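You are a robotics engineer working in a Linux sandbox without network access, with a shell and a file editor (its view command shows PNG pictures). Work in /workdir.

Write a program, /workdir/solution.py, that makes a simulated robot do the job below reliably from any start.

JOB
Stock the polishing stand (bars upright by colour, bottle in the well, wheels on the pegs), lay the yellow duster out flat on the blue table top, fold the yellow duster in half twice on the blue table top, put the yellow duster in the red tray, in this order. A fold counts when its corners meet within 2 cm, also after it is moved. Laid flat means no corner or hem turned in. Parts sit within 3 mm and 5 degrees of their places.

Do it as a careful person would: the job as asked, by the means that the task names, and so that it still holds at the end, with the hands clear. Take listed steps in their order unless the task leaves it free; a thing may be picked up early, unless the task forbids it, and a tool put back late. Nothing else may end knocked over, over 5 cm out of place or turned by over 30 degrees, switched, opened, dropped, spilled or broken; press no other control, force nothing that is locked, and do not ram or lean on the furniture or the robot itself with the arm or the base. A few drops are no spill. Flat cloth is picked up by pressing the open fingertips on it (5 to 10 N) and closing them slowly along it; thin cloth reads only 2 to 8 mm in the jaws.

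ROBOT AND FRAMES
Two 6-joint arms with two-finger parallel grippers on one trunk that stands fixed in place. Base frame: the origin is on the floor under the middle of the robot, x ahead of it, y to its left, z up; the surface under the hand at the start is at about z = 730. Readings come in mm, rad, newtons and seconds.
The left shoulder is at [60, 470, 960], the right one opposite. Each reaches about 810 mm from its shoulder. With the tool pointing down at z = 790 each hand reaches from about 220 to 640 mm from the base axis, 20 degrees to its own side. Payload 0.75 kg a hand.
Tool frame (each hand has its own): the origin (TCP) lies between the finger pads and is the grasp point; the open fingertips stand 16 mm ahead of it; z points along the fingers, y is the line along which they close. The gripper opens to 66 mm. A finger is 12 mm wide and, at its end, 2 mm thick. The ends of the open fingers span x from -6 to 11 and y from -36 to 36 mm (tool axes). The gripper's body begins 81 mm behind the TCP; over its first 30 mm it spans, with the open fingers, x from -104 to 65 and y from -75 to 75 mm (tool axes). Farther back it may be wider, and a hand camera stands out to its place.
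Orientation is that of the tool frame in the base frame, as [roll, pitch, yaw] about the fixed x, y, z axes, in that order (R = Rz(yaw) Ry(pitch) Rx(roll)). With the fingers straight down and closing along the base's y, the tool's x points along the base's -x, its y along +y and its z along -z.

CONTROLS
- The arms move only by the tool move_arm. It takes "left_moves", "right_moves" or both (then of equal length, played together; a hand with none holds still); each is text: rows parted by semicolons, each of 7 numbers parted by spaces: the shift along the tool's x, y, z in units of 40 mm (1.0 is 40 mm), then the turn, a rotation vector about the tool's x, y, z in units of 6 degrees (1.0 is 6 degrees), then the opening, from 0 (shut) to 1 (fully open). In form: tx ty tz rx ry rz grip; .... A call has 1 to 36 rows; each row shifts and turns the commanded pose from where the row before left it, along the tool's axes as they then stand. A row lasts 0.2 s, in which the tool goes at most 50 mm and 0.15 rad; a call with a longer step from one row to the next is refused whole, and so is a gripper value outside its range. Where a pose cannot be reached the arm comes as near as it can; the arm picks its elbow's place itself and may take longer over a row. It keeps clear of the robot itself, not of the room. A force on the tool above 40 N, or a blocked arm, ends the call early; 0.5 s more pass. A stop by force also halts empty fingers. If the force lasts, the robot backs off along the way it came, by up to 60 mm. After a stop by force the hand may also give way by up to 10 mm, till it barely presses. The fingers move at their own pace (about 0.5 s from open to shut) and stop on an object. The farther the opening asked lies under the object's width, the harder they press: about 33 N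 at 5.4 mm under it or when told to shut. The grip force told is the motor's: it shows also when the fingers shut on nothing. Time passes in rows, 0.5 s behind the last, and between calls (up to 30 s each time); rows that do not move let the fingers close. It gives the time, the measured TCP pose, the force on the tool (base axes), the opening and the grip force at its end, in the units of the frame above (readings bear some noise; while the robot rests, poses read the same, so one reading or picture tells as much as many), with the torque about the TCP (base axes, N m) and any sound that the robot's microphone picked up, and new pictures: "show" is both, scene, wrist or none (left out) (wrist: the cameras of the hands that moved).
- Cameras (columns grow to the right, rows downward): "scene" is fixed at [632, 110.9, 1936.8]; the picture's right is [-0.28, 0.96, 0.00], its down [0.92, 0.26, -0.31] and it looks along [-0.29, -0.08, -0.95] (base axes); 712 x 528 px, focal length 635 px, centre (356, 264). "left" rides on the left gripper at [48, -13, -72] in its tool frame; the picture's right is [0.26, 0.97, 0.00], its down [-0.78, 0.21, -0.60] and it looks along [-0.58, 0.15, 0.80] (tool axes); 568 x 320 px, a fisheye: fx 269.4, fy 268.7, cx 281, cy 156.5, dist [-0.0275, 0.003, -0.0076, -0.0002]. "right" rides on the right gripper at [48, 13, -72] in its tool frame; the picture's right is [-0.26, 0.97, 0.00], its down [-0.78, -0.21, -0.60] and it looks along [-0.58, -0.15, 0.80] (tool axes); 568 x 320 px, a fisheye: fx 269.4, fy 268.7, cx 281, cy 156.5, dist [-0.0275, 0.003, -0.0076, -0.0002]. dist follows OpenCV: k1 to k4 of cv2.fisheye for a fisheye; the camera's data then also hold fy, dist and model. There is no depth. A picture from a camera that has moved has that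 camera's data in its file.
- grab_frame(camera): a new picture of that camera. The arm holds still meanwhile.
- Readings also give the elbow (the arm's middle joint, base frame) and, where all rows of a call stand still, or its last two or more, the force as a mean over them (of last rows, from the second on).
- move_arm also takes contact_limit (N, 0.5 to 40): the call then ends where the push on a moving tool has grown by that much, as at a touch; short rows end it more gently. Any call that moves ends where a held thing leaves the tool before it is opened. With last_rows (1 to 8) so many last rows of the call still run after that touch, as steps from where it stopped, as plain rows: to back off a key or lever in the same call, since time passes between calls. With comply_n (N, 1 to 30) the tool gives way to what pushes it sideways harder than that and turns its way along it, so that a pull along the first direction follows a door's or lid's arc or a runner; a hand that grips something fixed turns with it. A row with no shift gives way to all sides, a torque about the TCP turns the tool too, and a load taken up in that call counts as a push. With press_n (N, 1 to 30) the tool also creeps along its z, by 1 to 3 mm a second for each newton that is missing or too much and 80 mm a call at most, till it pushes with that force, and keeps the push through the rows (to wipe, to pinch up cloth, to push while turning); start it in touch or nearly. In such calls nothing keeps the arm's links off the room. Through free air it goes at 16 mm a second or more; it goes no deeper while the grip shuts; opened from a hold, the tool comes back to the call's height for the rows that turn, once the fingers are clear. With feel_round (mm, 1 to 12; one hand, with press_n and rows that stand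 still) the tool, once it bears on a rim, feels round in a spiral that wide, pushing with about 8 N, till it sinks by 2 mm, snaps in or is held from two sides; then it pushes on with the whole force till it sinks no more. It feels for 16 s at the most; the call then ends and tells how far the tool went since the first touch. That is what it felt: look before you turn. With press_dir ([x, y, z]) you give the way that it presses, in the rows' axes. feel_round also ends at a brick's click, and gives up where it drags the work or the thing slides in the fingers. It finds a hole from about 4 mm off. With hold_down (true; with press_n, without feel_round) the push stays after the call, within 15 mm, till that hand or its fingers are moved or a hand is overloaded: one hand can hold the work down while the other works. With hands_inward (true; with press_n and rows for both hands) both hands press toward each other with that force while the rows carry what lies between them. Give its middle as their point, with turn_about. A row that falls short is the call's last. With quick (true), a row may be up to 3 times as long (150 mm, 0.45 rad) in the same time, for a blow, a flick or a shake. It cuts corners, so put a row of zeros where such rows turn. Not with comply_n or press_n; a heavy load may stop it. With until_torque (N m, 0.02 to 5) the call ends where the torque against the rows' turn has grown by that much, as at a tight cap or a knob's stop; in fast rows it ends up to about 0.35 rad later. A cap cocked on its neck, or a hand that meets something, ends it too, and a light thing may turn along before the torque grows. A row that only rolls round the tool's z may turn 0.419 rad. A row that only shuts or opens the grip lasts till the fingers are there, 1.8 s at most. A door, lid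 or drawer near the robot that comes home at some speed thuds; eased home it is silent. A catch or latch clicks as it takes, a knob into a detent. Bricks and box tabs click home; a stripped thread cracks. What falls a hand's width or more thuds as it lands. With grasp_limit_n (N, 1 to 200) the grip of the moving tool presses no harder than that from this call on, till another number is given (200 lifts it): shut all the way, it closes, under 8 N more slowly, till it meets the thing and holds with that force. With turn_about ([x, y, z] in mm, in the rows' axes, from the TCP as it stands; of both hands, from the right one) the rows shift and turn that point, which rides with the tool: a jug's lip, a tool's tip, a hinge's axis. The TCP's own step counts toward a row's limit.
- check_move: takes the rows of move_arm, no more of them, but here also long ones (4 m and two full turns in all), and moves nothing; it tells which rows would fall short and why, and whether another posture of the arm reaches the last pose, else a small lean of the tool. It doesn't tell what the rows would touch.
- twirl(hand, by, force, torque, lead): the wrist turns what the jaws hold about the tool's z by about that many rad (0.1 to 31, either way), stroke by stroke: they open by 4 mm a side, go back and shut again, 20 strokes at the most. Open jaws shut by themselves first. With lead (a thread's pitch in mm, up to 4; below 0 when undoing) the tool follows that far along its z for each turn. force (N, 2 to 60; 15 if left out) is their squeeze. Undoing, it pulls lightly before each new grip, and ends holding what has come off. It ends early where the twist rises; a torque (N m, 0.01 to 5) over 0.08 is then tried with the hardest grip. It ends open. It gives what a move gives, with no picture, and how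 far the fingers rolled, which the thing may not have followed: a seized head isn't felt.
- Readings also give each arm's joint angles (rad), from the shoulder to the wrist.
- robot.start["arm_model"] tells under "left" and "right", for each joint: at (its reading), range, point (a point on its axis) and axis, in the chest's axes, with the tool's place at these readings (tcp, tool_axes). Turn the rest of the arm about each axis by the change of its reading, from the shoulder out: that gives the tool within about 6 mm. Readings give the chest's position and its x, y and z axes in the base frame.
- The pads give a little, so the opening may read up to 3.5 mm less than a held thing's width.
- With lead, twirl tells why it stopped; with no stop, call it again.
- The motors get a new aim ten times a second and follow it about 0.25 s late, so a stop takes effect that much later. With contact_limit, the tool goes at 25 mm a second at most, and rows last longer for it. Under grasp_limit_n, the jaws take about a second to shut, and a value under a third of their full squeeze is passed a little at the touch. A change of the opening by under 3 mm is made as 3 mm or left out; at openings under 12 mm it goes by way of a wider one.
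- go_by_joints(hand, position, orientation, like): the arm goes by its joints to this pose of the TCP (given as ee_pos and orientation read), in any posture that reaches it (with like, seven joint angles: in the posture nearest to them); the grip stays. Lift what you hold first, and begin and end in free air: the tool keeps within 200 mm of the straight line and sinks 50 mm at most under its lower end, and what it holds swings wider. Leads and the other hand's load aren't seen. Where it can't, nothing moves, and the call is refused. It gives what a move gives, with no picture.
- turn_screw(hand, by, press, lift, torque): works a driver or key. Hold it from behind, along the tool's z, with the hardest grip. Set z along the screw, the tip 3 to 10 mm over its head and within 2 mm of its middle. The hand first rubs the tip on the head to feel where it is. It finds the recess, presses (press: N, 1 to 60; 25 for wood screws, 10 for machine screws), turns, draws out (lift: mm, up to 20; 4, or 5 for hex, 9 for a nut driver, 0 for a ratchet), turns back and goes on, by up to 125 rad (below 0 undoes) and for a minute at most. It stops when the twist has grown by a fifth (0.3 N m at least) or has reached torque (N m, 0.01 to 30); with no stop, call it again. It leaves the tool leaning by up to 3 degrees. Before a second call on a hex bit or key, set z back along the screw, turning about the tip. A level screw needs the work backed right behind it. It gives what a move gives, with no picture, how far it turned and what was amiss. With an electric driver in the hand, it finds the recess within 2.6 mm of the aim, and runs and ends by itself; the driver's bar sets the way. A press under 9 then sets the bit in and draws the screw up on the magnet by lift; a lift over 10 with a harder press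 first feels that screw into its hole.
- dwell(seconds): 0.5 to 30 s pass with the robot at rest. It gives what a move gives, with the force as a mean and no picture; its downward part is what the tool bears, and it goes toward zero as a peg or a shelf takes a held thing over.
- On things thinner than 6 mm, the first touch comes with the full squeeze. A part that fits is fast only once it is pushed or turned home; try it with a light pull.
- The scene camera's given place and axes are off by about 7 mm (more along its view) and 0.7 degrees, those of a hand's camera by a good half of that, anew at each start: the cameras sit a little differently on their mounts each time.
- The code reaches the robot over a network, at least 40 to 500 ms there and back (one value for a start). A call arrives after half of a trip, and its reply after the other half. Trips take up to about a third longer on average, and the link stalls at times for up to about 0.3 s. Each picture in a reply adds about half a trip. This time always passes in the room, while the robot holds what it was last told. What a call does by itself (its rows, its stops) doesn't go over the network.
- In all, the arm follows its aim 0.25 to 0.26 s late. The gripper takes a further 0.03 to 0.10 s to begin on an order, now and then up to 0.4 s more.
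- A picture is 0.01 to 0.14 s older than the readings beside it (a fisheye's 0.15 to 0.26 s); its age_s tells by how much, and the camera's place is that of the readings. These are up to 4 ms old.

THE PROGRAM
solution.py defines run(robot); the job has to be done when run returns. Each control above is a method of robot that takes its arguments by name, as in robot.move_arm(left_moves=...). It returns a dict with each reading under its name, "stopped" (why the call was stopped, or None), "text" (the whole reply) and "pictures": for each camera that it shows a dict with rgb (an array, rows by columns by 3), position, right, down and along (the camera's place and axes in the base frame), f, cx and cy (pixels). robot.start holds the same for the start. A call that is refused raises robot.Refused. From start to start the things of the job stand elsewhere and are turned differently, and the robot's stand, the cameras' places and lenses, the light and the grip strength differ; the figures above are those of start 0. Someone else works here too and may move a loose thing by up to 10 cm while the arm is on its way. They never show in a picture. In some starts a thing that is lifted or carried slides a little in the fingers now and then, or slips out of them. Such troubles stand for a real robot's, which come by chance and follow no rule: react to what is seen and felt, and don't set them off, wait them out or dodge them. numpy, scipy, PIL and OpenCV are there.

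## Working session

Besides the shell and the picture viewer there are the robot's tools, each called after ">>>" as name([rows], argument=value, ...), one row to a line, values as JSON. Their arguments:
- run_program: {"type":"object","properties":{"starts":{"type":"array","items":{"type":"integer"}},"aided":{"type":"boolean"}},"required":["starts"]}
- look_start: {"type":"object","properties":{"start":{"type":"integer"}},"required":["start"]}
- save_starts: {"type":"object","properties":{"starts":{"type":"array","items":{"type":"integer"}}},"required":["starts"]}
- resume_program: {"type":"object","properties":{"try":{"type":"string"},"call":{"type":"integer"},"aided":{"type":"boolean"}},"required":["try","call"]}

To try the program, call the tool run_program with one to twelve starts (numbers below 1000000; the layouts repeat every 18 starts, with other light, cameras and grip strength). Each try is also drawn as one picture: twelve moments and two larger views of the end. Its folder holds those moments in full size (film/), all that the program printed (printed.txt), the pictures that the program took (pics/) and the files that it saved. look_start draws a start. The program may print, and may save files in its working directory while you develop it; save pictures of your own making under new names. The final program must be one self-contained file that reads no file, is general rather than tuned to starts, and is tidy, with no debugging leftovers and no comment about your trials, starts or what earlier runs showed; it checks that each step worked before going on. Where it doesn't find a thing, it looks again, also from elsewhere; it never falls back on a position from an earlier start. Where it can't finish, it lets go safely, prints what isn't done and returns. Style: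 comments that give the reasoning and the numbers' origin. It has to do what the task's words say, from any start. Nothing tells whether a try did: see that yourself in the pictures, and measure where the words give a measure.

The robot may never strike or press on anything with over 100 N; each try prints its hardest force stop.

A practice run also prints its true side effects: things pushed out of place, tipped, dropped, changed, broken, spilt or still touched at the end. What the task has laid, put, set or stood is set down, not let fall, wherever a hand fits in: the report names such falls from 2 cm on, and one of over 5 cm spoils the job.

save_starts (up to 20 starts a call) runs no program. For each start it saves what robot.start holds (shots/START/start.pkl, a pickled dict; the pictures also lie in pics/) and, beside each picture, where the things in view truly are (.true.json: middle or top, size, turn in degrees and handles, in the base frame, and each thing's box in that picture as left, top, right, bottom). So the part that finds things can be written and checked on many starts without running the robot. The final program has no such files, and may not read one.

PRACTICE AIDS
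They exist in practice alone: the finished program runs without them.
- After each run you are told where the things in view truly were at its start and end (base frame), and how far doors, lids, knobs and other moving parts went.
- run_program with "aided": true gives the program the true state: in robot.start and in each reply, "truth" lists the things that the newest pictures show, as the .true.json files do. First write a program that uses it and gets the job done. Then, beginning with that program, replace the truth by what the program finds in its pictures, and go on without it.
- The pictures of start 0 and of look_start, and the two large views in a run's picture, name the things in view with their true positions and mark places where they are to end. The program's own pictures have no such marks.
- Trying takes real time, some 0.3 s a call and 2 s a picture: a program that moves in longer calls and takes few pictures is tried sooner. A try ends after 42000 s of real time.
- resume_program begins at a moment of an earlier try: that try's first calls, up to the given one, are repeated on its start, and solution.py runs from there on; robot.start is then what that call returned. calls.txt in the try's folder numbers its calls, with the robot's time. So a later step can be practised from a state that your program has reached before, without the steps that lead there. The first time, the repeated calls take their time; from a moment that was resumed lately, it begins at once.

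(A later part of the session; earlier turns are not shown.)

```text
truly, parts that move: brown spares box left back ear turns from 90 (shut) to 0 (open) degrees: 0 at the start, 0 to 0 on the way, 0 at the end; brown spares box left lid wing turns from 90 (shut) to 0 (open) degrees: 0 at the start, 0 to 0 on the way, 0 at the end; brown spares box left side turns from 90 (shut) to 0 (open) degrees: 0 at the start, 0 to 0 on the way, 0 at the end; brown spares box back wall turns from 90 (shut) to 0 (open) degrees: -0 at the start, -0 to -0 on the way, -0 at the end; brown spares box lid turns from 90 (shut) to 0 (open) degrees: 0 at the start, 0 to 0 on the way, 0 at the end; brown spares box lid flap turns from 90 (shut) to 0 (open) degrees: 0 at the start, 0 to 0 on the way, 0 at the end; brown spares box right lid wing turns from 90 (shut) to 0 (open) degrees: 0 at the start, 0 to 0 on the way, 0 at the end; brown spares box front wall turns from 90 (shut) to 0 (open) degrees: -0 at the start, -0 to -0 on the way, -0 at the end

start 148: the program ran to its end; ended at 826 s after 338 calls; force stops 0; side effects: none; picture: runs/165_start148/film.png
truly, at the start (base frame, mm): compound bar middle [313.0, -194.0, 766.0], turned -53.0 degrees; compound bar middle [411.0, -243.0, 766.0], turned 65.0 degrees; compound bar middle [345.0, 22.0, 766.0], turned -35.0 degrees; felt wheel middle [321.0, -43.0, 739.0], turned -92.0 degrees; felt wheel middle [394.0, -142.0, 739.0], turned 127.0 degrees; felt wheel middle [308.0, -267.0, 739.0], turned -152.0 degrees; polish bottle middle [435.0, -299.0, 770.0], turned -135.0 degrees; yellow duster middle [404.0, 155.0, 745.0], its own corners [[432.0, 129.0, 731.0], [417.0, 13.0, 736.0], [339.0,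 176.0, 763.0], [452.0, 263.0, 731.0]], 30% lying open; blue table top top [493.0, 130.0, 730.0], turned 90.0 degrees; red tray top [450.0, 425.0, 734.0], turned 90.0 degrees; red tray middle [450.0, 425.0, 742.0], turned -90.0 degrees
truly, at the end (base frame, mm): compound bar middle [563.0, -91.0, 774.0], turned 89.0 degrees; compound bar middle [562.0, -152.0, 774.0], turned -89.0 degrees; compound bar middle [562.0, -213.0, 774.0], turned -90.0 degrees; felt wheel middle [500.0, -96.0, 747.0], turned -137.0 degrees; felt wheel middle [500.0, -180.0, 747.0], turned 99.0 degrees; felt wheel middle [500.0, -264.0, 747.0], turned -169.0 degrees; polish bottle middle [561.0, -280.0, 778.0], turned -106.0 degrees; yellow duster middle [350.0, 89.0, 734.0], its own corners [[283.0, 293.0, 737.0], [372.0, 30.0, 732.0], [357.0, -109.0, 737.0], [481.0, 125.0, 732.0]], 68% lying open; blue table top top [493.0, 130.0, 730.0], turned 90.0 degrees; red tray top [450.0, 425.0, 734.0], turned 90.0 degrees; brown spares box left lid wing middle [332.0, -635.0, 731.0], turned to 0.0 degrees (shut 90.0, open 0.0); white tray middle [192.0, 732.0, 740.0], turned 0.0 degrees; brown spares box left back ear middle [322.0, -745.0, 731.0], turned to 0.0 degrees (shut 90.0, open 0.0); brown spares box lid middle [428.0, -638.0, 731.0], turned to 0.0 degrees (shut 90.0, open 0.0); brown spares box lid flap middle [428.0, -537.0, 731.0], turned to 0.0 degrees (shut 90.0, open 0.0); brown spares box back wall middle [428.0, -745.0, 731.0], turned to -0.0 degrees (shut 90.0, open 0.0)
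truly, parts that move: brown spares box left lid wing turns from 90 (shut) to 0 (open) degrees: 0 at the start, 0 to 0 on the way, 0 at the end; brown spares box left back ear turns from 90 (shut) to 0 (open) degrees: 0 at the start, 0 to 0 on the way, 0 at the end; brown spares box lid turns from 90 (shut) to 0 (open) degrees: 0 at the start, 0 to 0 on the way, 0 at the end; brown spares box lid flap turns from 90 (shut) to 0 (open) degrees: 0 at the start, 0 to 0 on the way, 0 at the end; brown spares box back wall turns from 90 (shut) to 0 (open) degrees: -0 at the start, -0 to -0 on the way, -0 at the end; brown spares box right lid wing turns from 90 (shut) to 0 (open) degrees: 0 at the start, 0 to 0 on the way, 0 at the end; brown spares box left side turns from 90 (shut) to 0 (open) degrees: 0 at the start, 0 to 0 on the way, 0 at the end

start 151: the program ran to its end; ended at 870 s after 346 calls; force stops 1, the hardest at 119 N; side effects: none; picture: runs/165_start151/film.png
truly, at the start (base frame, mm): compound bar middle [200.0, -67.0, 766.0], turned -53.0 degrees; compound bar middle [324.0, -287.0, 766.0], turned -116.0 degrees; compound bar middle [327.0, -80.0, 766.0], turned -99.0 degrees; felt wheel middle [246.0, 30.0, 739.0], turned -53.0 degrees; felt wheel middle [318.0, -196.0, 739.0], turned 88.0 degrees; felt wheel middle [236.0, -333.0, 739.0], turned 119.0 degrees; polish bottle middle [335.0, -372.0, 770.0], turned 44.0 degrees; yellow duster middle [428.0, 96.0, 746.0], its own corners [[445.0, 62.0, 731.0], [417.0, -46.0, 733.0], [407.0, 166.0, 766.0], [493.0, 189.0, 731.0]], 31% lying open; blue table top top [393.0, 80.0, 730.0], turned 90.0 degrees; red tray top [350.0, 375.0, 734.0], turned 90.0 degrees;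 red tray middle [350.0, 375.0, 742.0], turned -90.0 degrees; brown spares box lid flap middle [328.0, -587.0, 731.0], turned to 0.0 degrees (shut 90.0, open 0.0); brown spares box right lid wing middle [424.0, -685.0, 731.0], turned to 0.0 degrees (shut 90.0, open 0.0); brown spares box lid middle [328.0, -688.0, 731.0], turned to 0.0 degrees (shut 90.0, open 0.0); brown spares box right back ear middle [434.0, -795.0, 731.0], turned to 0.0 degrees (shut 90.0, open 0.0); brown spares box left lid wing middle [232.0, -685.0, 731.0], turned to 0.0 degrees (shut 90.0, open 0.0)
truly, at the end (base frame, mm): compound bar middle [463.0, -143.0, 774.0], turned -90.0 degrees; compound bar middle [463.0, -202.0, 774.0], turned -91.0 degrees; compound bar middle [463.0, -262.0, 774.0], turned -90.0 degrees; felt wheel middle [400.0, -146.0, 747.0], turned 149.0 degrees; felt wheel middle [400.0, -313.0, 747.0], turned 59.0 degrees; felt wheel middle [400.0, -230.0, 747.0], turned -102.0 degrees; polish bottle middle [461.0, -330.0, 778.0], turned 68.0 degrees; yellow duster middle [344.0, 389.0, 739.0], its own corners [[406.0, 310.0, 744.0], [415.0, 319.0, 746.0], [415.0, 320.0, 735.0], [407.0, 327.0, 745.0]], 26% lying open; blue table top top [393.0, 80.0, 730.0], turned 90.0 degrees; red tray top [349.0, 380.0, 734.0], turned 90.0 degrees; brown spares box left lid wing middle [232.0, -685.0, 731.0], turned to 0.0 degrees (shut 90.0, open 0.0); brown spares box lid flap middle [328.0, -587.0, 731.0], turned to 0.0 degrees (shut 90.0, open 0.0); brown spares box lid middle [328.0, -688.0, 731.0], turned to 0.0 degrees (shut 90.0, open 0.0); brown spares box right lid wing middle [424.0, -685.0, 731.0], turned to 0.0 degrees (shut 90.0, open 0.0); brown spares box back wall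 middle [328.0, -795.0, 731.0], turned to -0.0 degrees (shut 90.0, open 0.0); brown spares box left back ear middle [222.0, -795.0, 731.0], turned to 0.0 degrees (shut 90.0, open 0.0)
truly, parts that move: brown spares box lid flap turns from 90 (shut) to 0 (open) degrees: 0 at the start, 0 to 0 on the way, 0 at the end; brown spares box right lid wing turns from 90 (shut) to 0 (open) degrees: 0 at the start, 0 to 0 on the way, 0 at the end; brown spares box lid turns from 90 (shut) to 0 (open) degrees: 0 at the start, 0 to 0 on the way, 0 at the end; brown spares box right back ear turns from 90 (shut) to 0 (open) degrees: 0 at the start, 0 to 0 on the way, 0 at the end; brown spares box left lid wing turns from 90 (shut) to 0 (open) degrees: 0 at the start, 0 to 0 on the way, 0 at the end; brown spares box left back ear turns from 90 (shut) to 0 (open) degrees: 0 at the start, 0 to 0 on the way, 0 at the end; brown spares box back wall turns from 90 (shut) to 0 (open) degrees: -0 at the start, -0 to -0 on the way, -0 at the end

start 152: the program ran to its end; ended at 1000 s after 383 calls; force stops 0; side effects: none; picture: runs/165_start152/film.png
truly, at the start (base frame, mm): compound bar middle [299.0, -40.0, 766.0], turned -81.0 degrees; compound bar middle [442.0, -165.0, 766.0], turned 36.0 degrees; compound bar middle [427.0, -28.0, 766.0], turned -56.0 degrees; felt wheel middle [317.0, 35.0, 739.0], turned 20.0 degrees; felt wheel middle [316.0, -105.0, 739.0], turned 102.0 degrees; felt wheel middle [308.0, -230.0, 739.0], turned 75.0 degrees; polish bottle middle [445.0, -232.0, 770.0], turned 38.0 degrees; yellow duster middle [460.0, 188.0, 746.0], its own corners [[466.0, 164.0, 731.0], [401.0, 97.0, 770.0], [427.0, 218.0, 760.0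], [536.0, 281.0, 731.0]], 31% lying open; blue table top top [493.0, 180.0, 730.0], turned 90.0 degrees; red tray top [450.0, 475.0, 734.0], turned 90.0 degrees; red tray middle [450.0, 475.0, 742.0], turned -90.0 degrees
truly, at the end (base frame, mm): compound bar middle [562.0, -42.0, 774.0], turned 89.0 degrees; compound bar middle [562.0, -102.0, 774.0], turned -89.0 degrees; compound bar middle [562.0, -162.0, 774.0], turned -90.0 degrees; felt wheel middle [500.0, -46.0, 747.0], turned -5.0 degrees; felt wheel middle [499.0, -214.0, 747.0], turned 63.0 degrees; felt wheel middle [500.0, -130.0, 747.0], turned 50.0 degrees; polish bottle middle [561.0, -230.0, 778.0], turned 70.0 degrees; yellow duster middle [408.0, 164.0, 732.0], its own corners [[555.0, 305.0, 731.0], [271.0, 300.0, 747.0], [260.0, 23.0, 741.0], [547.0, 13.0, 731.0]], 97% lying open; blue table top top [493.0, 180.0, 730.0], turned 90.0 degrees; red tray top [450.0, 475.0, 734.0], turned 90.0 degrees; brown spares box left back ear middle [322.0, -695.0, 731.0], turned to 0.0 degrees (shut 90.0, open 0.0); brown spares box left lid wing middle [332.0, -585.0, 731.0], turned to 0.0 degrees (shut 90.0, open 0.0); white tray middle [192.0, 782.0, 740.0], turned 0.0 degrees; brown spares box lid middle [428.0, -588.0, 731.0], turned to 0.0 degrees (shut 90.0, open 0.0); brown spares box back wall middle [428.0, -695.0, 731.0], turned to -0.0 degrees (shut 90.0, open 0.0); brown spares box left side middle [321.0, -807.0, 731.0], turned to 0.0 degrees (shut 90.0, open 0.0)
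truly, parts that move: brown spares box left back ear turns from 90 (shut) to 0 (open) degrees: 0 at the start, 0 to 0 on the way, 0 at the end; brown spares box left lid wing turns from 90 (shut) to 0 (open) degrees: 0 at the start, 0 to 0 on the way, 0 at the end; brown spares box lid turns from 90 (shut) to 0 (open) degrees: 0 at the start, 0 to 0 on the way, 0 at the end; brown spares box back wall turns from 90 (shut) to 0 (open) degrees: -0 at the start, -0 to -0 on the way, -0 at the end; brown spares box left side turns from 90 (shut) to 0 (open) degrees: 0 at the start, 0 to 0 on the way, 0 at the end; brown spares box lid flap turns from 90 (shut) to 0 (open) degrees: 0 at the start, 0 to 0 on the way, 0 at the end; brown spares box right lid wing turns from 90 (shut) to 0 (open) degrees: 0 at the start, 0 to 0 on the way, 0 at the end; brown spares box right back ear turns from 90 (shut) to 0 (open) degrees: 0 at the start, 0 to 0 on the way, 0 at the end

start 154: the program ran to its end; ended at 864 s after 333 calls; force stops 0; side effects: none; picture: runs/165_start154/film.png
truly, at the start (base frame, mm): compound bar middle [349.0, -169.0, 766.0], turned 67.0 degrees; compound bar middle [390.0, -274.0, 766.0], turned -53.0 degrees; compound bar middle [391.0, -39.0, 766.0], turned -106.0 degrees; felt wheel middle [259.0, -108.0, 739.0], turned 2.0 degrees; felt wheel middle [256.0, -188.0, 739.0], turned 94.0 degrees; felt wheel middle [317.0, -275.0, 739.0], turned 72.0 degrees; polish bottle middle [299.0, -360.0, 770.0], turned -42.0 degrees; yellow duster middle [465.0, 96.0, 748.0], its own corners [[476.0, 79.0, 731.0], [472.0, -24.0, 731.0], [410.0, 77.0, 790.0], [485.0, 240.0, 731.0]], 27% lying open; blue table top top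 [442.0, 80.0, 730.0], turned 90.0 degrees; red tray top [400.0, 375.0, 734.0], turned 90.0 degrees; red tray middle [400.0, 375.0, 742.0], turned -90.0 degrees
truly, at the end (base frame, mm): compound bar middle [513.0, -141.0, 774.0], turned 90.0 degrees; compound bar middle [511.0, -202.0, 774.0], turned 90.0 degrees; compound bar middle [513.0, -261.0, 774.0], turned -90.0 degrees; felt wheel middle [450.0, -314.0, 747.0], turned 158.0 degrees; felt wheel middle [450.0, -146.0, 747.0], turned 100.0 degrees; felt wheel middle [450.0, -229.0, 747.0], turned 51.0 degrees; polish bottle middle [510.0, -329.0, 778.0], turned -27.0 degrees; yellow duster middle [458.0, 121.0, 738.0], its own corners [[383.0, -6.0, 731.0], [453.0, 224.0, 742.0], [525.0, 154.0, 731.0], [416.0, -26.0, 731.0]], 37% lying open; blue table top top [442.0, 80.0, 730.0], turned 90.0 degrees; red tray top [400.0, 375.0, 734.0], turned 90.0 degrees; brown spares box left lid wing middle [282.0, -685.0, 731.0], turned to 0.0 degrees (shut 90.0, open 0.0); brown spares box lid flap middle [378.0, -586.0, 731.0], turned to 0.0 degrees (shut 90.0, open 0.0); brown spares box lid middle [378.0, -688.0, 731.0], turned to 0.0 degrees (shut 90.0, open 0.0); white tray middle [142.0, 682.0, 740.0], turned 0.0 degrees; brown spares box left back ear middle [272.0, -795.0, 731.0], turned to 0.0 degrees (shut 90.0, open 0.0); brown spares box back wall middle [378.0, -795.0, 731.0], turned to -0.0 degrees (shut 90.0, open 0.0)
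truly, parts that move: brown spares box left lid wing turns from 90 (shut) to 0 (open) degrees: 0 at the start, 0 to 0 on the way, 0 at the end; brown spares box lid flap turns from 90 (shut) to 0 (open) degrees: 0 at the start, 0 to 0 on the way, 0 at the end; brown spares box lid turns from 90 (shut) to 0 (open) degrees: 0 at the start, 0 to 0 on the way, 0 at the end; brown spares box left back ear turns from 90 (shut) to 0 (open) degrees: 0 at the start, 0 to 0 on the way, 0 at the end; brown spares box back wall turns from 90 (shut) to 0 (open) degrees: -0 at the start, -0 to -0 on the way, -0 at the end; brown spares box right lid wing turns from 90 (shut) to 0 (open) degrees: 0 at the start, 0 to 0 on the way, 0 at the end; brown spares box left side turns from 90 (shut) to 0 (open) degrees: 0 at the start, 0 to 0 on the way, 0 at the end; brown spares box right back ear turns from 90 (shut) to 0 (open) degrees: 0 at the start, 0 to 0 on the way, 0 at the end

start 156: the program ran to its end; ended at 825 s after 344 calls; force stops 2, the hardest at 40 N; side effects: none; picture: runs/165_start156/film.png
truly, at the start (base frame, mm): compound bar middle [317.0, -146.0, 766.0], turned -97.0 degrees; compound bar middle [318.0, -277.0, 766.0], turned -119.0 degrees; compound bar middle [337.0, -82.0, 766.0], turned 106.0 degrees; felt wheel middle [254.0, -140.0, 739.0], turned -4.0 degrees; felt wheel middle [236.0, -265.0, 739.0], turned 100.0 degrees; felt wheel middle [296.0, -342.0, 739.0], turned 86.0 degrees; polish bottle middle [274.0, -411.0, 770.0], turned 124.0 degrees; yellow duster middle [437.0, 41.0, 744.0], its own corners [[463.0, 10.0, 731.0], [443.0, -96.0, 733.0], [366.0, 31.0, 746.0], [494.0, 161.0, 731.0]], 28% lying open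; blue table top top [393.0, 30.0, 730.0], turned 90.0 degrees; red tray top [350.0, 325.0, 734.0], turned 90.0 degrees; red tray middle [350.0, 325.0, 742.0], turned -90.0 degrees; brown spares box lid flap middle [328.0, -637.0, 731.0], turned to 0.0 degrees (shut 90.0, open 0.0)
truly, at the end (base frame, mm): compound bar middle [462.0, -193.0, 774.0], turned -89.0 degrees; compound bar middle [463.0, -252.0, 774.0], turned -89.0 degrees; compound bar middle [462.0, -312.0, 774.0], turned 90.0 degrees; felt wheel middle [400.0, -196.0, 747.0], turned -11.0 degrees; felt wheel middle [401.0, -364.0, 747.0], turned -110.0 degrees; felt wheel middle [400.0, -280.0, 747.0], turned 79.0 degrees; polish bottle middle [460.0, -379.0, 778.0], turned 160.0 degrees; yellow duster middle [417.0, 28.0, 733.0], its own corners [[548.0, 190.0, 736.0], [263.0, 158.0, 731.0], [289.0, -96.0, 731.0], [573.0, -105.0, 731.0]], 95% lying open; blue table top top [393.0, 30.0, 730.0], turned 90.0 degrees; red tray top [350.0, 325.0, 734.0], turned 90.0 degrees; brown spares box lid flap middle [328.0, -637.0, 731.0], turned to 0.0 degrees (shut 90.0, open 0.0); brown spares box left lid wing middle [232.0, -735.0, 731.0], turned to 0.0 degrees (shut 90.0, open 0.0); brown spares box lid middle [328.0, -738.0, 731.0], turned to 0.0 degrees (shut 90.0, open 0.0); brown spares box right lid wing middle [424.0, -735.0, 731.0], turned to 0.0 degrees (shut 90.0, open 0.0); brown spares box back wall middle [328.0, -845.0, 731.0], turned to -0.0 degrees (shut 90.0, open 0.0); brown spares box left back ear middle [222.0, -845.0, 731.0], turned to 0.0 degrees (shut 90.0, open 0.0)
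truly, parts that move: brown spares box lid flap turns from 90 (shut) to 0 (open) degrees: 0 at the start, 0 to 0 on the way, 0 at the end; brown spares box left lid wing turns from 90 (shut) to 0 (open) degrees: 0 at the start, 0 to 0 on the way, 0 at the end; brown spares box lid turns from 90 (shut) to 0 (open) degrees: 0 at the start, 0 to 0 on the way, 0 at the end; brown spares box right lid wing turns from 90 (shut) to 0 (open) degrees: 0 at the start, 0 to 0 on the way, 0 at the end; brown spares box back wall turns from 90 (shut) to 0 (open) degrees: -0 at the start, -0 to -0 on the way, -0 at the end; brown spares box left back ear turns from 90 (shut) to 0 (open) degrees: 0 at the start, 0 to 0 on the way, 0 at the end; brown spares box right back ear turns from 90 (shut) to 0 (open) degrees: 0 at the start, 0 to 0 on the way, 0 at the end; brown spares box left side turns from 90 (shut) to 0 (open) degrees: 0 at the start, 0 to 0 on the way, 0 at the end

start 157: the program ran to its end; ended at 625 s after 267 calls; force stops 0; side effects: none; picture: runs/165_start157/film.png
truly, at the start (base frame, mm): compound bar middle [331.0, -152.0, 766.0], turned -89.0 degrees; compound bar middle [346.0, -207.0, 766.0], turned 66.0 degrees; compound bar middle [370.0, -64.0, 766.0], turned -139.0 degrees; felt wheel middle [334.0, 11.0, 739.0], turned -6.0 degrees; felt wheel middle [254.0, -54.0, 739.0], turned 64.0 degrees; felt wheel middle [299.0, -312.0, 739.0], turned -128.0 degrees; polish bottle middle [408.0, -325.0, 770.0], turned 42.0 degrees; yellow duster middle [420.0, 159.0, 748.0], its own corners [[432.0, 133.0, 731.0], [394.0, 35.0, 732.0], [372.0, 189.0, 760.0], [495.0, 254.0, 731.0]], 32% lying open; blue table top top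 [442.0, 130.0, 730.0], turned 90.0 degrees; red tray top [400.0, 425.0, 734.0], turned 90.0 degrees; red tray middle [400.0, 425.0, 742.0], turned -90.0 degrees
truly, at the end (base frame, mm): compound bar middle [511.0, -93.0, 774.0], turned -90.0 degrees; compound bar middle [512.0, -152.0, 774.0], turned 90.0 degrees; compound bar middle [513.0, -213.0, 774.0], turned -90.0 degrees; felt wheel middle [450.0, -180.0, 747.0], turned -53.0 degrees; felt wheel middle [449.0, -96.0, 747.0], turned -91.0 degrees; felt wheel middle [451.0, -264.0, 747.0], turned -148.0 degrees; polish bottle middle [510.0, -280.0, 778.0], turned 85.0 degrees; yellow duster middle [398.0, 424.0, 740.0], its own corners [[473.0, 350.0, 737.0], [463.0, 357.0, 745.0], [461.0, 364.0, 745.0], [465.0, 349.0, 736.0]], 26% lying open; blue table top top [442.0, 130.0, 730.0], turned 90.0 degrees; red tray top [400.0, 427.0, 734.0], turned 90.0 degrees; brown spares box left lid wing middle [282.0, -635.0, 731.0], turned to 0.0 degrees (shut 90.0, open 0.0); brown spares box lid middle [378.0, -638.0, 731.0], turned to 0.0 degrees (shut 90.0, open 0.0); brown spares box left back ear middle [272.0, -745.0, 731.0], turned to 0.0 degrees (shut 90.0, open 0.0); brown spares box lid flap middle [378.0, -537.0, 731.0], turned to 0.0 degrees (shut 90.0, open 0.0); brown spares box back wall middle [378.0, -745.0, 731.0], turned to -0.0 degrees (shut 90.0, open 0.0); white tray middle [142.0, 732.0, 740.0], turned 0.0 degrees
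truly, parts that move: brown spares box left lid wing turns from 90 (shut) to 0 (open) degrees: 0 at the start, 0 to 0 on the way, 0 at the end; brown spares box lid turns from 90 (shut) to 0 (open) degrees: 0 at the start, 0 to 0 on the way, 0 at the end; brown spares box left back ear turns from 90 (shut) to 0 (open) degrees: 0 at the start, 0 to 0 on the way, 0 at the end; brown spares box lid flap turns from 90 (shut) to 0 (open) degrees: 0 at the start, 0 to 0 on the way, 0 at the end; brown spares box back wall turns from 90 (shut) to 0 (open) degrees: -0 at the start, -0 to -0 on the way, -0 at the end; brown spares box left side turns from 90 (shut) to 0 (open) degrees: 0 at the start, 0 to 0 on the way, 0 at the end; brown spares box right lid wing turns from 90 (shut) to 0 (open) degrees: 0 at the start, 0 to 0 on the way, 0 at the end; brown spares box right back ear turns from 90 (shut) to 0 (open) degrees: 0 at the start, 0 to 0 on the way, 0 at the end

start 158: the program ran to its end; ended at 880 s after 391 calls; force stops 0; side effects: none; picture: runs/165_start158/film.png
truly, at the start (base frame, mm): compound bar middle [445.0, 33.0, 766.0], turned 137.0 degrees; compound bar middle [444.0, -128.0, 766.0], turned -6.0 degrees; compound bar middle [417.0, -54.0, 766.0], turned -107.0 degrees; felt wheel middle [330.0, 157.0, 739.0], turned -156.0 degrees; felt wheel middle [351.0, -107.0, 739.0], turned -137.0 degrees; felt wheel middle [327.0, -242.0, 739.0], turned 165.0 degrees; polish bottle middle [398.0, -195.0, 770.0], turned 3.0 degrees; yellow duster middle [512.0, 187.0, 750.0], its own corners [[528.0, 154.0, 734.0], [502.0, 55.0, 733.0], [471.0, 215.0, 771.0], [568.0, 287.0, 731.0]], 30% lying open; blue table top top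 [492.0, 180.0, 730.0], turned 90.0 degrees; red tray top [450.0, 475.0, 734.0], turned 90.0 degrees; red tray middle [450.0, 475.0, 742.0], turned -90.0 degrees
truly, at the end (base frame, mm): compound bar middle [562.0, -42.0, 774.0], turned 91.0 degrees; compound bar middle [562.0, -101.0, 774.0], turned 89.0 degrees; compound bar middle [562.0, -162.0, 774.0], turned -90.0 degrees; felt wheel middle [500.0, -130.0, 747.0], turned 154.0 degrees; felt wheel middle [500.0, -214.0, 747.0], turned -178.0 degrees; felt wheel middle [500.0, -45.0, 747.0], turned 136.0 degrees; polish bottle middle [561.0, -230.0, 778.0], turned 10.0 degrees; yellow duster middle [451.0, 478.0, 740.0], its own corners [[523.0, 400.0, 738.0], [533.0, 417.0, 735.0], [506.0, 413.0, 745.0], [493.0, 413.0, 739.0]], 27% lying open; blue table top top [492.0, 180.0, 730.0], turned 90.0 degrees; red tray top [450.0, 478.0, 734.0], turned 89.0 degrees; brown spares box left lid wing middle [332.0, -585.0, 731.0], turned to 0.0 degrees (shut 90.0, open 0.0); brown spares box left back ear middle [322.0, -695.0, 731.0], turned to 0.0 degrees (shut 90.0, open 0.0); brown spares box lid middle [428.0, -588.0, 731.0], turned to 0.0 degrees (shut 90.0, open 0.0); brown spares box back wall middle [428.0, -695.0, 731.0], turned to -0.0 degrees (shut 90.0, open 0.0); white tray middle [192.0, 782.0, 740.0], turned 0.0 degrees; brown spares box left side middle [322.0, -807.0, 731.0], turned to 0.0 degrees (shut 90.0, open 0.0)
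truly, parts that move: brown spares box left back ear turns from 90 (shut) to 0 (open) degrees: 0 at the start, 0 to 0 on the way, 0 at the end; brown spares box left lid wing turns from 90 (shut) to 0 (open) degrees: 0 at the start, 0 to 0 on the way, 0 at the end; brown spares box lid turns from 90 (shut) to 0 (open) degrees: 0 at the start, 0 to 0 on the way, 0 at the end; brown spares box back wall turns from 90 (shut) to 0 (open) degrees: -0 at the start, -0 to -0 on the way, -0 at the end; brown spares box left side turns from 90 (shut) to 0 (open) degrees: 0 at the start, 0 to 0 on the way, 0 at the end; brown spares box lid flap turns from 90 (shut) to 0 (open) degrees: 0 at the start, 0 to 0 on the way, 0 at the end; brown spares box right lid wing turns from 90 (shut) to 0 (open) degrees: 0 at the start, 0 to 0 on the way, 0 at the end; brown spares box front wall turns from 90 (shut) to 0 (open) degrees: -0 at the start, -0 to -0 on the way, -0 at the end

start 161: the program ran to its end; ended at 1027 s after 491 calls; force stops 0; side effects: none; picture: runs/165_start161/film.png
truly, at the start (base frame, mm): compound bar middle [407.0, -51.0, 766.0], turned -80.0 degrees; compound bar middle [421.0, -119.0, 766.0], turned -76.0 degrees; compound bar middle [377.0, 6.0, 766.0], turned -104.0 degrees; felt wheel middle [392.0, 130.0, 739.0], turned 67.0 degrees; felt wheel middle [311.0, -42.0, 739.0], turned -116.0 degrees; felt wheel middle [343.0, -187.0, 739.0], turned 129.0 degrees; polish bottle middle [435.0, -208.0, 770.0], turned -18.0 degrees; yellow duster middle [508.0, 230.0, 747.0], its own corners [[535.0, 212.0, 731.0], [530.0, 92.0, 731.0], [436.0, 222.0, 767.0], [556.0, 347.0, 731.0]], 30% lying open; blue table top top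 [492.0, 230.0, 730.0], turned 90.0 degrees; red tray top [450.0, 525.0, 734.0], turned 90.0 degrees; red tray middle [450.0, 525.0, 742.0], turned -90.0 degrees
truly, at the end (base frame, mm): compound bar middle [562.0, 8.0, 774.0], turned 87.0 degrees; compound bar middle [562.0, -51.0, 774.0], turned -90.0 degrees; compound bar middle [563.0, -112.0, 774.0], turned -90.0 degrees; felt wheel middle [501.0, -164.0, 747.0], turned 4.0 degrees; felt wheel middle [500.0, 4.0, 747.0], turned -79.0 degrees; felt wheel middle [500.0, -79.0, 747.0], turned 91.0 degrees; polish bottle middle [561.0, -180.0, 778.0], turned -18.0 degrees; yellow duster middle [420.0, 255.0, 737.0], its own corners [[502.0, 172.0, 735.0], [471.0, 155.0, 731.0], [479.0, 185.0, 737.0], [506.0, 355.0, 731.0]], 35% lying open; blue table top top [492.0, 230.0, 730.0], turned 90.0 degrees; red tray top [450.0, 525.0, 734.0], turned 90.0 degrees; brown spares box left back ear middle [322.0, -645.0, 731.0], turned to 0.0 degrees (shut 90.0, open 0.0); brown spares box left lid wing middle [332.0, -535.0, 731.0], turned to 0.0 degrees (shut 90.0, open 0.0); brown spares box left side middle [322.0, -757.0, 731.0], turned to 0.0 degrees (shut 90.0, open 0.0); brown spares box back wall middle [428.0, -645.0, 731.0], turned to -0.0 degrees (shut 90.0, open 0.0); brown spares box lid middle [428.0, -538.0, 731.0], turned to 0.0 degrees (shut 90.0, open 0.0); white tray middle [192.0, 832.0, 740.0], turned 0.0 degrees
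truly, parts that move: brown spares box left back ear turns from 90 (shut) to 0 (open) degrees: 0 at the start, 0 to 0 on the way, 0 at the end; brown spares box left lid wing turns from 90 (shut) to 0 (open) degrees: 0 at the start, 0 to 0 on the way, 0 at the end; brown spares box left side turns from 90 (shut) to 0 (open) degrees: 0 at the start, 0 to 0 on the way, 0 at the end; brown spares box back wall turns from 90 (shut) to 0 (open) degrees: -0 at the start, -0 to -0 on the way, -0 at the end; brown spares box lid turns from 90 (shut) to 0 (open) degrees: 0 at the start, 0 to 0 on the way, 0 at the end; brown spares box lid flap turns from 90 (shut) to 0 (open) degrees: 0 at the start, 0 to 0 on the way, 0 at the end; brown spares box right lid wing turns from 90 (shut) to 0 (open) degrees: 0 at the start, 0 to 0 on the way, 0 at the end; brown spares box right back ear turns from 90 (shut) to 0 (open) degrees: 0 at the start, 0 to 0 on the way, 0 at the end
```

```bash
cd /workdir; python3 dev/seq.py 165; for d in runs/165_*; do echo $d; grep -h -E " W |LAYERS|LOST|STOP|TEXT|grip |overhang|= " $d/out.txt | sed 's/\[\[.*\]\]//' | cut -c1-170; done; cd dev; python3 t104.py 165 3
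```

```text
144 29T38W80F100 FLAT
145 28T37T46W68L!67W!67L!67T42T30T46W54T29
146 31T54R56W87L99I100L100I100O62I62L100I101S102 FLAT
147 30T44W70F71L86L87L85L84L81
148 29T50W69L48R50W62T47T35T36T46T40T!41W68
151 30T45W63T42W80W98I99S100 FLAT
152 31T53W91I92L94I94O47I47W99
154 26T45W80F100I100S102 FLAT49T44R50L44W45T36
156 28T35T36T37T43W!43L51W67W97
157 31T58L101 FLAT
158 29T51W!52W90L91L!90L94I95L98I99S101 FLAT
161 29T63T33T48T!51R50W!50W77F38I38L99 FLAT35
runs/165_start144
[46 133s 171w] TEXT the right tool went since the first touch: [-1.7, 11.6, 2.0]
[56 162s 201w] STOP stopped in row 3 (right hand): it sank and bears again, or is held fro
[56 162s 201w] TEXT the right tool went since the first touch: [-2.1, -10.5, -7.1]
[272 651s 886w] = _ordered  top 45 GAP [(3, 2), (2, 2)] [150. 290.] short 9 fill 0.997 1 True
[272 651s 886w] LAYERS _ordered 2,1,0 -6,269,43 -8,269,41 top 45
[272 651s 886w] overhang 20.56 skew 0.26
[275 661s 903w] grip 1.50 depth 13.76 last -2
[280 678s 951w] = fold_second  top 31 GAP [88 87] [149. 150.] short 5 fill 0.999 2 True
[280 678s 951w] LAYERS fold_second 3,1,0 -9,87,6 -9,14,19 top 31
[286 689s 960w] W before 286 jaws 44.1 low 3.1 3,1,0 -9,87,6 -9,14,19 top 31
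[288 698s 1013w] W held 288 jaws 6.1 low 4.4 3,1,0 -8,87,7 -11,23,17 top 35
[290 702s 1039w] W lifted 290 jaws 5.3 low 67.9 2,1,0 -1,81,21 -8,24,17 top 85
[292 707s 1069w] W laid 292 jaws 5.7 low 15.8 1,-1,1 -18,71,7 -17,18,15 top 33
[296 716s 1094w] = into_tray  top 30 GAP [73 73] [146. 160.] short 8 fill 0.984 -7 False
[296 716s 1094w] LAYERS into_tray 1,-1,1 -17,70,7 -16,18,15 top 30
runs/165_start145
[67 138s 184w] STOP stopped in row 3 (right hand): it sank and bears again, or is held fro
[67 138s 184w] TEXT the right tool went since the first touch: [-1.0, 0.4, -16.2]
[80 156s 202w] STOP stopped in row 5 (right hand): the held thing left the tool; the comma
[146 264s 322w] STOP stopped in row 3 (right hand): it sank and bears again, or is held fro
[146 264s 322w] TEXT the right tool went since the first touch: [-1.1, -1.8, -28.4]
[249 505s 697w] LOST TTWL! ['<lambda>', 'lay_back', 'take_hem', 'pinch_both', 'pinch', 'check_hold']
[266 556s 779w] LOST TTWL!W! ['<lambda>', 'lay_back', 'take_hem', 'pinch_both', 'pinch', 'check_hold']
[278 590s 845w] LOST TTWL!W!L! ['<lambda>', 'lay_back', 'take_hem', 'pinch_both', 'pinch', 'check_hold']
    letter, move = ("S", lambda: self.stretch(cloth)) if flat else self.next_move(cloth, done)
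runs/165_start146
[89 193s 234w] STOP stopped in row 3 (right hand): it sank and bears again, or is held fro
[89 193s 234w] TEXT the right tool went since the first touch: [-0.8, -1.1, -16.2]
[154 315s 367w] STOP stopped in row 3 (right hand): it sank and bears again, or is held fro
[154 315s 367w] TEXT the right tool went since the first touch: [0.2, -0.2, -27.5]
[355 929s 1649w] = _ordered  top 44 GAP [(17, 13), (49, 49)] [148. 294.] short 10 fill 0.997 2 True
[355 929s 1649w] LAYERS _ordered 33,-36,2 21,246,36 15,257,25 top 44
[355 929s 1650w] overhang 23.86 skew 0.58
[358 938s 1661w] grip 2.50 depth 17.44 last 16
[363 954s 1710w] = fold_second  top 22 GAP [49 49] [147. 149.] short 6 fill 1.000 2 True
[363 954s 1710w] LAYERS fold_second 34,-35,-1 30,-31,0 27,-33,12 top 22
[367 962s 1716w] W before 367 jaws 43.9 low 2.8 34,-35,-1 30,-31,0 27,-33,12 top 22
[369 971s 1744w] W held 369 jaws 6.2 low 5.2 34,-35,-1 30,-31,0 29,-31,12 top 24
[371 975s 1759w] W lifted 371 jaws 4.1 low 70.7 33,-37,-1 29,-33,1 27,-32,11 top 85
[373 980s 1777w] W laid 373 jaws 4.4 low 14.5 4,-9,1 4,-5,3 1,-2,12 top 32
[377 987s 1788w] = into_tray  top 23 GAP [14 10] [147. 150.] short 7 fill 1.000 -1 True
[377 987s 1788w] LAYERS into_tray 4,-9,1 4,-4,3 1,-1,12 top 23
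runs/165_start147
[47 120s 172w] TEXT the left tool went since the first touch: [-0.5, -0.2, -0.9]
[168 319s 392w] STOP stopped in row 3 (right hand): it sank and bears again, or is held fro
[168 319s 392w] TEXT the right tool went since the first touch: [-0.7, -0.8, -27.8]
    letter, move = ("S", lambda: self.stretch(cloth)) if flat else self.next_move(cloth, done)
runs/165_start148
[66 146s 194w] STOP stopped in row 3 (right hand): it sank and bears again, or is held fro
[66 146s 194w] TEXT the right tool went since the first touch: [-1.7, -2.5, -17.3]
[134 252s 312w] STOP stopped in row 3 (right hand): it sank and bears again, or is held fro
[134 252s 312w] TEXT the right tool went since the first touch: [-1.0, -1.5, -28.0]
[177 314s 383w] STOP stopped in row 3 (right hand): it sank and bears again, or is held fro
[177 314s 383w] TEXT the right tool went since the first touch: [-0.8, 0.2, -27.1]
[317 746s 1440w] LOST TWLRWTTTTTT! ['<lambda>', 'trail', 'pinch', 'check_hold']
    letter, move = ("S", lambda: self.stretch(cloth)) if flat else self.next_move(cloth, done)
runs/165_start151
[179 378s 437w] STOP stopped in row 3 (right hand): it sank and bears again, or is held fro
[179 378s 437w] TEXT the right tool went since the first touch: [-1.3, -1.5, -28.0]
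[308 760s 1193w] STOP stopped in row 1 (right hand): the force on the tool passed its limit 
[319 800s 1368w] = _ordered  top 40 GAP [(21, 10), (9, 5)] [142. 301.] short 14 fill 0.997 2 True
[319 800s 1368w] LAYERS _ordered -9,4,18 -10,283,28 -11,278,21 top 40
[319 800s 1368w] overhang 24.25 skew 2.09
[322 810s 1382w] grip 2.30 depth 16.82 last 4
[327 826s 1442w] = fold_second  top 28 GAP [17 16] [145. 152.] short 9 fill 0.991 5 True
[327 826s 1442w] LAYERS fold_second 5,2,11 -2,-12,8 -6,4,12 top 28
[331 835s 1448w] W before 331 jaws 44.3 low 2.7 5,2,11 -2,-12,8 -6,4,12 top 28
[333 840s 1468w] W held 333 jaws 3.8 low 6.1 5,2,10 -3,-11,7 -7,7,10 top 28
[335 844s 1493w] W lifted 335 jaws 3.1 low 73.0 4,1,10 -4,-11,7 -6,7,9 top 90
[337 849s 1524w] W laid 337 jaws 3.4 low 15.3 0,-1,12 -9,-10,9 -9,8,11 top 32
[341 857s 1550w] = into_tray  top 28 GAP [17 17] [148. 152.] short 7 fill 0.991 -2 True
[341 857s 1550w] LAYERS into_tray 0,-1,11 -9,-10,9 -8,7,10 top 28
runs/165_start152
[89 222s 264w] TEXT the right tool went since the first touch: [-2.8, -0.5, -0.3]
[100 252s 301w] TEXT the right tool went since the first touch: [-2.1, -14.1, -5.7]
[111 284s 339w] TEXT the right tool went since the first touch: [-4.5, -10.2, -3.7]
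[121 313s 374w] TEXT the right tool went since the first touch: [-1.4, -10.5, -4.9]
[157 404s 465w] TEXT the right tool went since the first touch: [-1.9, -0.2, -0.2]
[167 428s 489w] STOP stopped in row 3 (right hand): it sank and bears again, or is held fro
[167 428s 489w] TEXT the right tool went since the first touch: [-2.4, -3.3, -17.7]
[231 558s 596w] TEXT the right tool went since the first touch: [-0.7, -1.2, 0.0]
[232 560s 597w] TEXT right hand out of reach, approached as far as the arm can: row 1 (row 1: the arm can't take that pose from this posture; short by 0.0 mm and 0.052 ra
[330 810s 1040w] TEXT left hand out of reach, approached as far as the arm can: row 14 (row 14: joint 6 at its end (1 is at the shoulder); short by 29.0 mm and 0.262 rad)
    letter, move = ("S", lambda: self.stretch(cloth)) if flat else self.next_move(cloth, done)
runs/165_start154
[46 126s 161w] STOP stopped in row 3 (right hand): it sank and bears again, or is held fro
[46 126s 161w] TEXT the right tool went since the first touch: [0.5, -4.6, -2.5]
[56 145s 181w] STOP stopped in row 3 (right hand): it sank and bears again, or is held fro
[56 145s 181w] TEXT the right tool went since the first touch: [-0.1, 0.0, -16.4]
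[79 191s 226w] STOP stopped in row 3 (right hand): it sank and bears again, or is held fro
[79 191s 226w] TEXT the right tool went since the first touch: [-1.3, -1.4, -16.2]
[101 230s 269w] STOP stopped in row 3 (right hand): it sank and bears again, or is held fro
[101 230s 269w] TEXT the right tool went since the first touch: [-0.3, -0.5, -16.6]
[185 384s 438w] STOP stopped in row 3 (right hand): it sank and bears again, or is held fro
[185 384s 438w] TEXT the right tool went since the first touch: [-1.9, 0.2, -27.3]
[267 642s 884w] = _ordered  top 43 GAP [(6, 6), (3, 2)] [149. 280.] short 4 fill 0.995 1 False
[267 642s 884w] LAYERS _ordered 1,2,2 -4,274,39 -10,273,39 top 43
    letter, move = ("S", lambda: self.stretch(cloth)) if flat else self.next_move(cloth, done)
runs/165_start156
[42 107s 148w] STOP stopped in row 3 (right hand): it sank and bears again, or is held fro
[42 107s 148w] TEXT the right tool went since the first touch: [-3.4, -2.2, -17.7]
[85 176s 218w] STOP stopped in row 3 (right hand): it sank and bears again, or is held fro
[85 176s 218w] TEXT the right tool went since the first touch: [0.0, 0.4, -16.3]
[163 310s 371w] STOP stopped in row 3 (right hand): it sank and bears again, or is held fro
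[163 310s 371w] TEXT the right tool went since the first touch: [-0.8, -2.1, -28.4]
[283 614s 788w] STOP stopped in row 5 (left hand): the force on the tool passed its limit a
[284 616s 794w] STOP stopped in row 2 (left hand): the force on the tool passed its limit a
[286 620s 817w] LOST TTTTW! ['<lambda>', 'lay_back', 'take_hem', 'pinch_both', 'pinch', 'check_hold']
    letter, move = ("S", lambda: self.stretch(cloth)) if flat else self.next_move(cloth, done)
runs/165_start157
[68 157s 191w] STOP stopped in row 3 (right hand): it sank and bears again, or is held fro
[68 157s 191w] TEXT the right tool went since the first touch: [-2.2, -1.4, -17.9]
[90 197s 231w] STOP stopped in row 3 (right hand): it sank and bears again, or is held fro
[90 197s 231w] TEXT the right tool went since the first touch: [0.5, -1.2, -16.2]
[134 290s 336w] STOP stopped in row 3 (right hand): it sank and bears again, or is held fro
[134 290s 336w] TEXT the right tool went since the first touch: [-0.6, -2.6, -28.8]
[156 335s 385w] STOP stopped in row 3 (right hand): it sank and bears again, or is held fro
[156 335s 385w] TEXT the right tool went since the first touch: [-0.3, -0.7, -27.5]
[240 556s 717w] = _ordered  top 40 GAP [(13, 6), (9, 9)] [150. 292.] short 6 fill 0.999 2 True
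[240 556s 717w] LAYERS _ordered 8,-4,1 -1,278,35 -6,282,24 top 40
[240 556s 717w] overhang 23.23 skew 0.94
[243 565s 724w] grip 2.40 depth 17.27 last 16
[248 581s 755w] = fold_second  top 31 GAP [18  9] [149. 149.] short 6 fill 0.997 3 True
[248 581s 755w] LAYERS fold_second 8,-4,1 5,-1,11 1,2,16 top 31
[252 590s 762w] W before 252 jaws 44.2 low 3.2 8,-4,1 5,-1,11 1,2,16 top 31
[254 594s 772w] W held 254 jaws 10.9 low 4.3 8,-4,1 6,-1,10 1,1,12 top 30
[256 599s 784w] W lifted 256 jaws 2.9 low 68.3 8,-5,2 2,2,10 -1,7,11 top 78
[258 604s 800w] W laid 258 jaws 3.5 low 15.4 7,0,1 -3,8,9 -5,15,10 top 42
[262 611s 810w] = into_tray  top 38 GAP [20 18] [147. 153.] short 12 fill 0.983 3 True
[262 611s 810w] LAYERS into_tray 8,1,1 -2,8,9 -4,15,9 top 38
runs/165_start158
[67 130s 175w] STOP stopped in row 3 (right hand): it sank and bears again, or is held fro
[67 130s 175w] TEXT the right tool went since the first touch: [-0.4, 0.6, -15.5]
[88 162s 210w] STOP stopped in row 3 (right hand): it sank and bears again, or is held fro
[88 162s 210w] TEXT the right tool went since the first touch: [-2.6, -2.5, -17.1]
[110 201s 255w] STOP stopped in row 3 (right hand): it sank and bears again, or is held fro
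[110 201s 255w] TEXT the right tool went since the first touch: [-6.0, -7.2, -13.1]
[134 238s 301w] STOP stopped in row 3 (right hand): it sank and bears again, or is held fro
[134 238s 301w] TEXT the right tool went since the first touch: [0.1, -0.9, -27.7]
[177 304s 380w] STOP stopped in row 3 (right hand): it sank and bears again, or is held fro
[177 304s 380w] TEXT the right tool went since the first touch: [-1.6, -0.3, -28.1]
[201 358s 488w] LOST TW! ['<lambda>', 'lay_back', 'take_hem', 'pinch_both', 'pinch', 'check_hold']
[234 464s 693w] TEXT left hand out of reach, approached as far as the arm can: row 11 (row 11: joint 6 at its end (1 is at the shoulder); short by 14.0 mm and 0.209 rad)
[249 510s 773w] LOST TW!WLL! ['<lambda>', 'lay_back', 'take_hem', 'pinch_both', 'pinch', 'check_hold']
[363 820s 1549w] = _ordered  top 41 GAP [(44, 43), (16, 15)] [146. 291.] short 14 fill 0.985 1 True
[363 820s 1549w] LAYERS _ordered 10,-42,8 14,219,37 8,233,40 top 41
[363 820s 1549w] overhang 14.97 skew 8.20
[366 828s 1560w] grip 2.30 depth 7.29 last 22
[371 843s 1613w] = fold_second  top 31 GAP [44 44] [145. 151.] short 14 fill 0.987 1 True
[371 843s 1613w] LAYERS fold_second 12,-42,8 -18,-34,5 2,-36,15 top 31
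[375 850s 1620w] W before 375 jaws 44.1 low 3.0 12,-42,8 -18,-34,5 2,-36,15 top 31
[377 853s 1635w] W held 377 jaws 7.0 low 4.8 12,-42,8 -19,-34,5 2,-35,16 top 33
[379 857s 1655w] W lifted 379 jaws 6.7 low 69.8 17,-41,2 -14,-31,4 9,-32,9 top 86
[381 861s 1677w] W laid 381 jaws 6.7 low 12.1 -10,-17,3 -40,-4,4 -27,-4,11 top 34
[385 868s 1697w] = into_tray  top 33 GAP [40 40] [144. 156.] short 12 fill 0.998 4 False
[385 868s 1697w] LAYERS into_tray -10,-17,3 -40,-4,4 -27,-4,10 top 33
runs/165_start161
[91 172s 229w] TEXT the left tool went since the first touch: [0.6, -1.1, -1.9]
[101 200s 261w] TEXT the left tool went since the first touch: [-0.5, 1.1, -1.4]
[111 228s 297w] TEXT the left tool went since the first touch: [4.2, 0.0, -1.9]
[145 283s 360w] STOP stopped in row 3 (right hand): it sank and bears again, or is held fro
[145 283s 360w] TEXT the right tool went since the first touch: [-1.6, -1.2, -17.0]
[247 437s 519w] STOP stopped in row 3 (right hand): it sank and bears again, or is held fro
[247 437s 519w] TEXT the right tool went since the first touch: [-2.0, 1.3, -17.7]
[269 483s 557w] TEXT the right tool went since the first touch: [-2.0, 1.0, -0.2]
[384 723s 879w] LOST TTTT! ['<lambda>', 'trail', 'pinch', 'check_hold']
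[401 765s 963w] LOST TTTT!RW! ['<lambda>', 'lay_back', 'take_hem', 'pinch_both', 'pinch', 'check_hold']
[481 1004s 1738w] = _ordered  top 35 GAP [(36, 36), (21, 17)] [149. 290.] short 15 fill 1.016 6 True
[481 1004s 1738w] LAYERS _ordered -31,-18,-4 -34,262,26 -41,277,13 top 35
[481 1004s 1738w] overhang 21.50 skew -1.66
[484 1012s 1749w] grip 1.60 depth 14.01 last 30
[489 1026s 1780w] = fold_second  top 34 GAP [36 35] [155. 217.] short 16 fill 0.881 1 False
[489 1026s 1780w] LAYERS fold_second -31,-17,-4 -23,13,2 4,183,-4 top 34
    letter, move = ("S", lambda: self.stretch(cloth)) if flat else self.next_move(cloth, done)

144 TWF L1=0 z 1,1,3,15 d 409,401 | F1 R 2,1,0 L 2,0,2 z4 42 | F2 3,1,0 -9,87,6 -9,14,19 =87 
146 TRWLILIOILIS L1=3 z 17,10,11,1 d 399,414 | F1 R 33,-36,2 L 6,-11,11 z4 29 | F2 34,-35,-1 30,-31,0 27,-33,12 =48 
151 TWTWWIS L1=2 z 1,20,2,1 d 412,400 | F1 R -9,4,18 L 1,5,7 z4 28 | F2 5,2,11 -2,-12,8 -6,4,12 =16 
154 TWFIS L1=0 z 5,1,1,15 d 416,397 | F1 R 1,2,2 L 6,1,0 z4 40 
157 TL L1=3 z 1,2,6,2 d 409,413 | F1 R 8,-4,1 L 5,-4,11 z4 26 | F2 8,-4,1 5,-1,11 1,2,16 =17 
158 TW!WLL!LILIS L1=1 z 21,2,4,4 d 403,413 | F1 R 10,-42,8 L 6,-14,-3 z4 41 | F2 12,-42,8 -18,-34,5 2,-36,15 =44 
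161 TTTT!RW!WFIL L1=0 z 1,1,1,1 d 406,406 | F1 R -31,-18,-4 L 7,-15,13 z4 18 | F2 -31,-17,-4 -23,13,2 4,183,-4 =203 
```

```bash
cd /workdir; grep -n -E "^\[(29[5-9]|30[0-9]|31[0-2]) " runs/165_start151/out.txt | cut -c1-250; sed -n '304,311p' runs/165_start151/calls.txt | cut -c1-600; echo; grep -E "^\[(27[6-9]|28[0-7]) " runs/165_start156/out.txt | cut -c1-250;  sed -n '281,286p' runs/165_start156/calls.txt | cut -c1-300
```

```text
159:[295 728s 1132w] pressed left [280.4 150.6 734. ] [-2.1  0.9  4. ] [-0.4  1.8  8.9] heading -42.41 lean 18.00
160:[301 741s 1150w] SPREAD? CLOTH [[532, 208, 2], [542, -83, 20], [265, -106, 1], [245, 185, 1]] top 20.00 open 0.98
161:[301 741s 1150w] RECT [292.5 294. ] [3.4 4.6 2.5 9.4] 292.57 [(0.6, 0.3), (0.8, 0.8), (1.2, 0.3), (1.7, 0.2)] [(283, False), (279, True), (289, False), (288, True), (292, False), (292, False), (291, True), (294, True)]
162:[301 741s 1150w] CHECKPOINT 
163:[301 741s 1150w] FLAT
164:[305 752s 1162w] pressed left [390.7 187.6 732.2] [ 1.  -1.2  2.2] [-4.5  2.6 12.3] heading -84.83 lean 0.00
165:[308 760s 1193w] STOP stopped in row 1 (right hand): the force on the tool passed its limit 
166:[309 762s 1205w] pressed right [411.8 -83.  735.1] [-1.4 -0.1  5. ] [-6.6 -7.9  9.4] heading 95.17 lean 18.00
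167:[310 772s 1259w] pinched both 2.10 3.60
304 749.9 s move_arm
305 752.0 s move_arm
306 757.0 s move_arm
307 758.9 s move_arm
308 760.5 s move_arm
309 762.5 s move_arm
310 771.7 s move_arm
311 773.6 s move_arm

[276 586s 729w] SPREAD? CLOTH [[359, -32, 14], [355, -54, 1], [480, 154, 1], [572, 154, 12]] top 28.00 open 0.44
[276 586s 729w] RECT [283.4 130.1] [4.  3.3 7.2 5.3] 191.69 [(1.9, 0.8), (1.7, 0.3), (2.4, 0.4), (3.1, 0.2)] [(297, False), (294, True), (104, False), (161, False), (113, False), (99, False), (195, False), (110, False)]
[276 586s 729w] CHECKPOINT 
[276 586s 731w] DOING TTTTW
[276 586s 731w] HEM [515.9 243.7] [305.   35.3] 0.83 1.86
[280 598s 744w] pressed right [318.4  42.3 732.9] [-0.2  0.1  2.9] [-4.1 -7.9 10.3] heading 44.66 lean 0.00
[281 606s 765w] pinched right [1.3 2.2 3.1] [-2.5 -5.6  8.5] 3.30
[283 614s 788w] STOP stopped in row 5 (left hand): the force on the tool passed its limit a
[284 616s 794w] STOP stopped in row 2 (left hand): the force on the tool passed its limit a
[285 618s 803w] pressed left [525.  194.5 790.7] [  9.1 -28.   60.8] [-3.3  3.4 10. ] heading -135.34 lean 18.00
[286 620s 817w] pinched left [  9.3 -28.5  60.7] [0.2 0.  7.3] 0.00
[286 620s 817w] LOST TTTTW! ['<lambda>', 'lay_back', 'take_hem', 'pinch_both', 'pinch', 'check_hold']
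281 605.9 s move_arm
282 612.1 s move_arm
283 614.0 s move_arm
284 615.5 s move_arm
285 617.5 s move_arm
286 619.5 s move_arm
```

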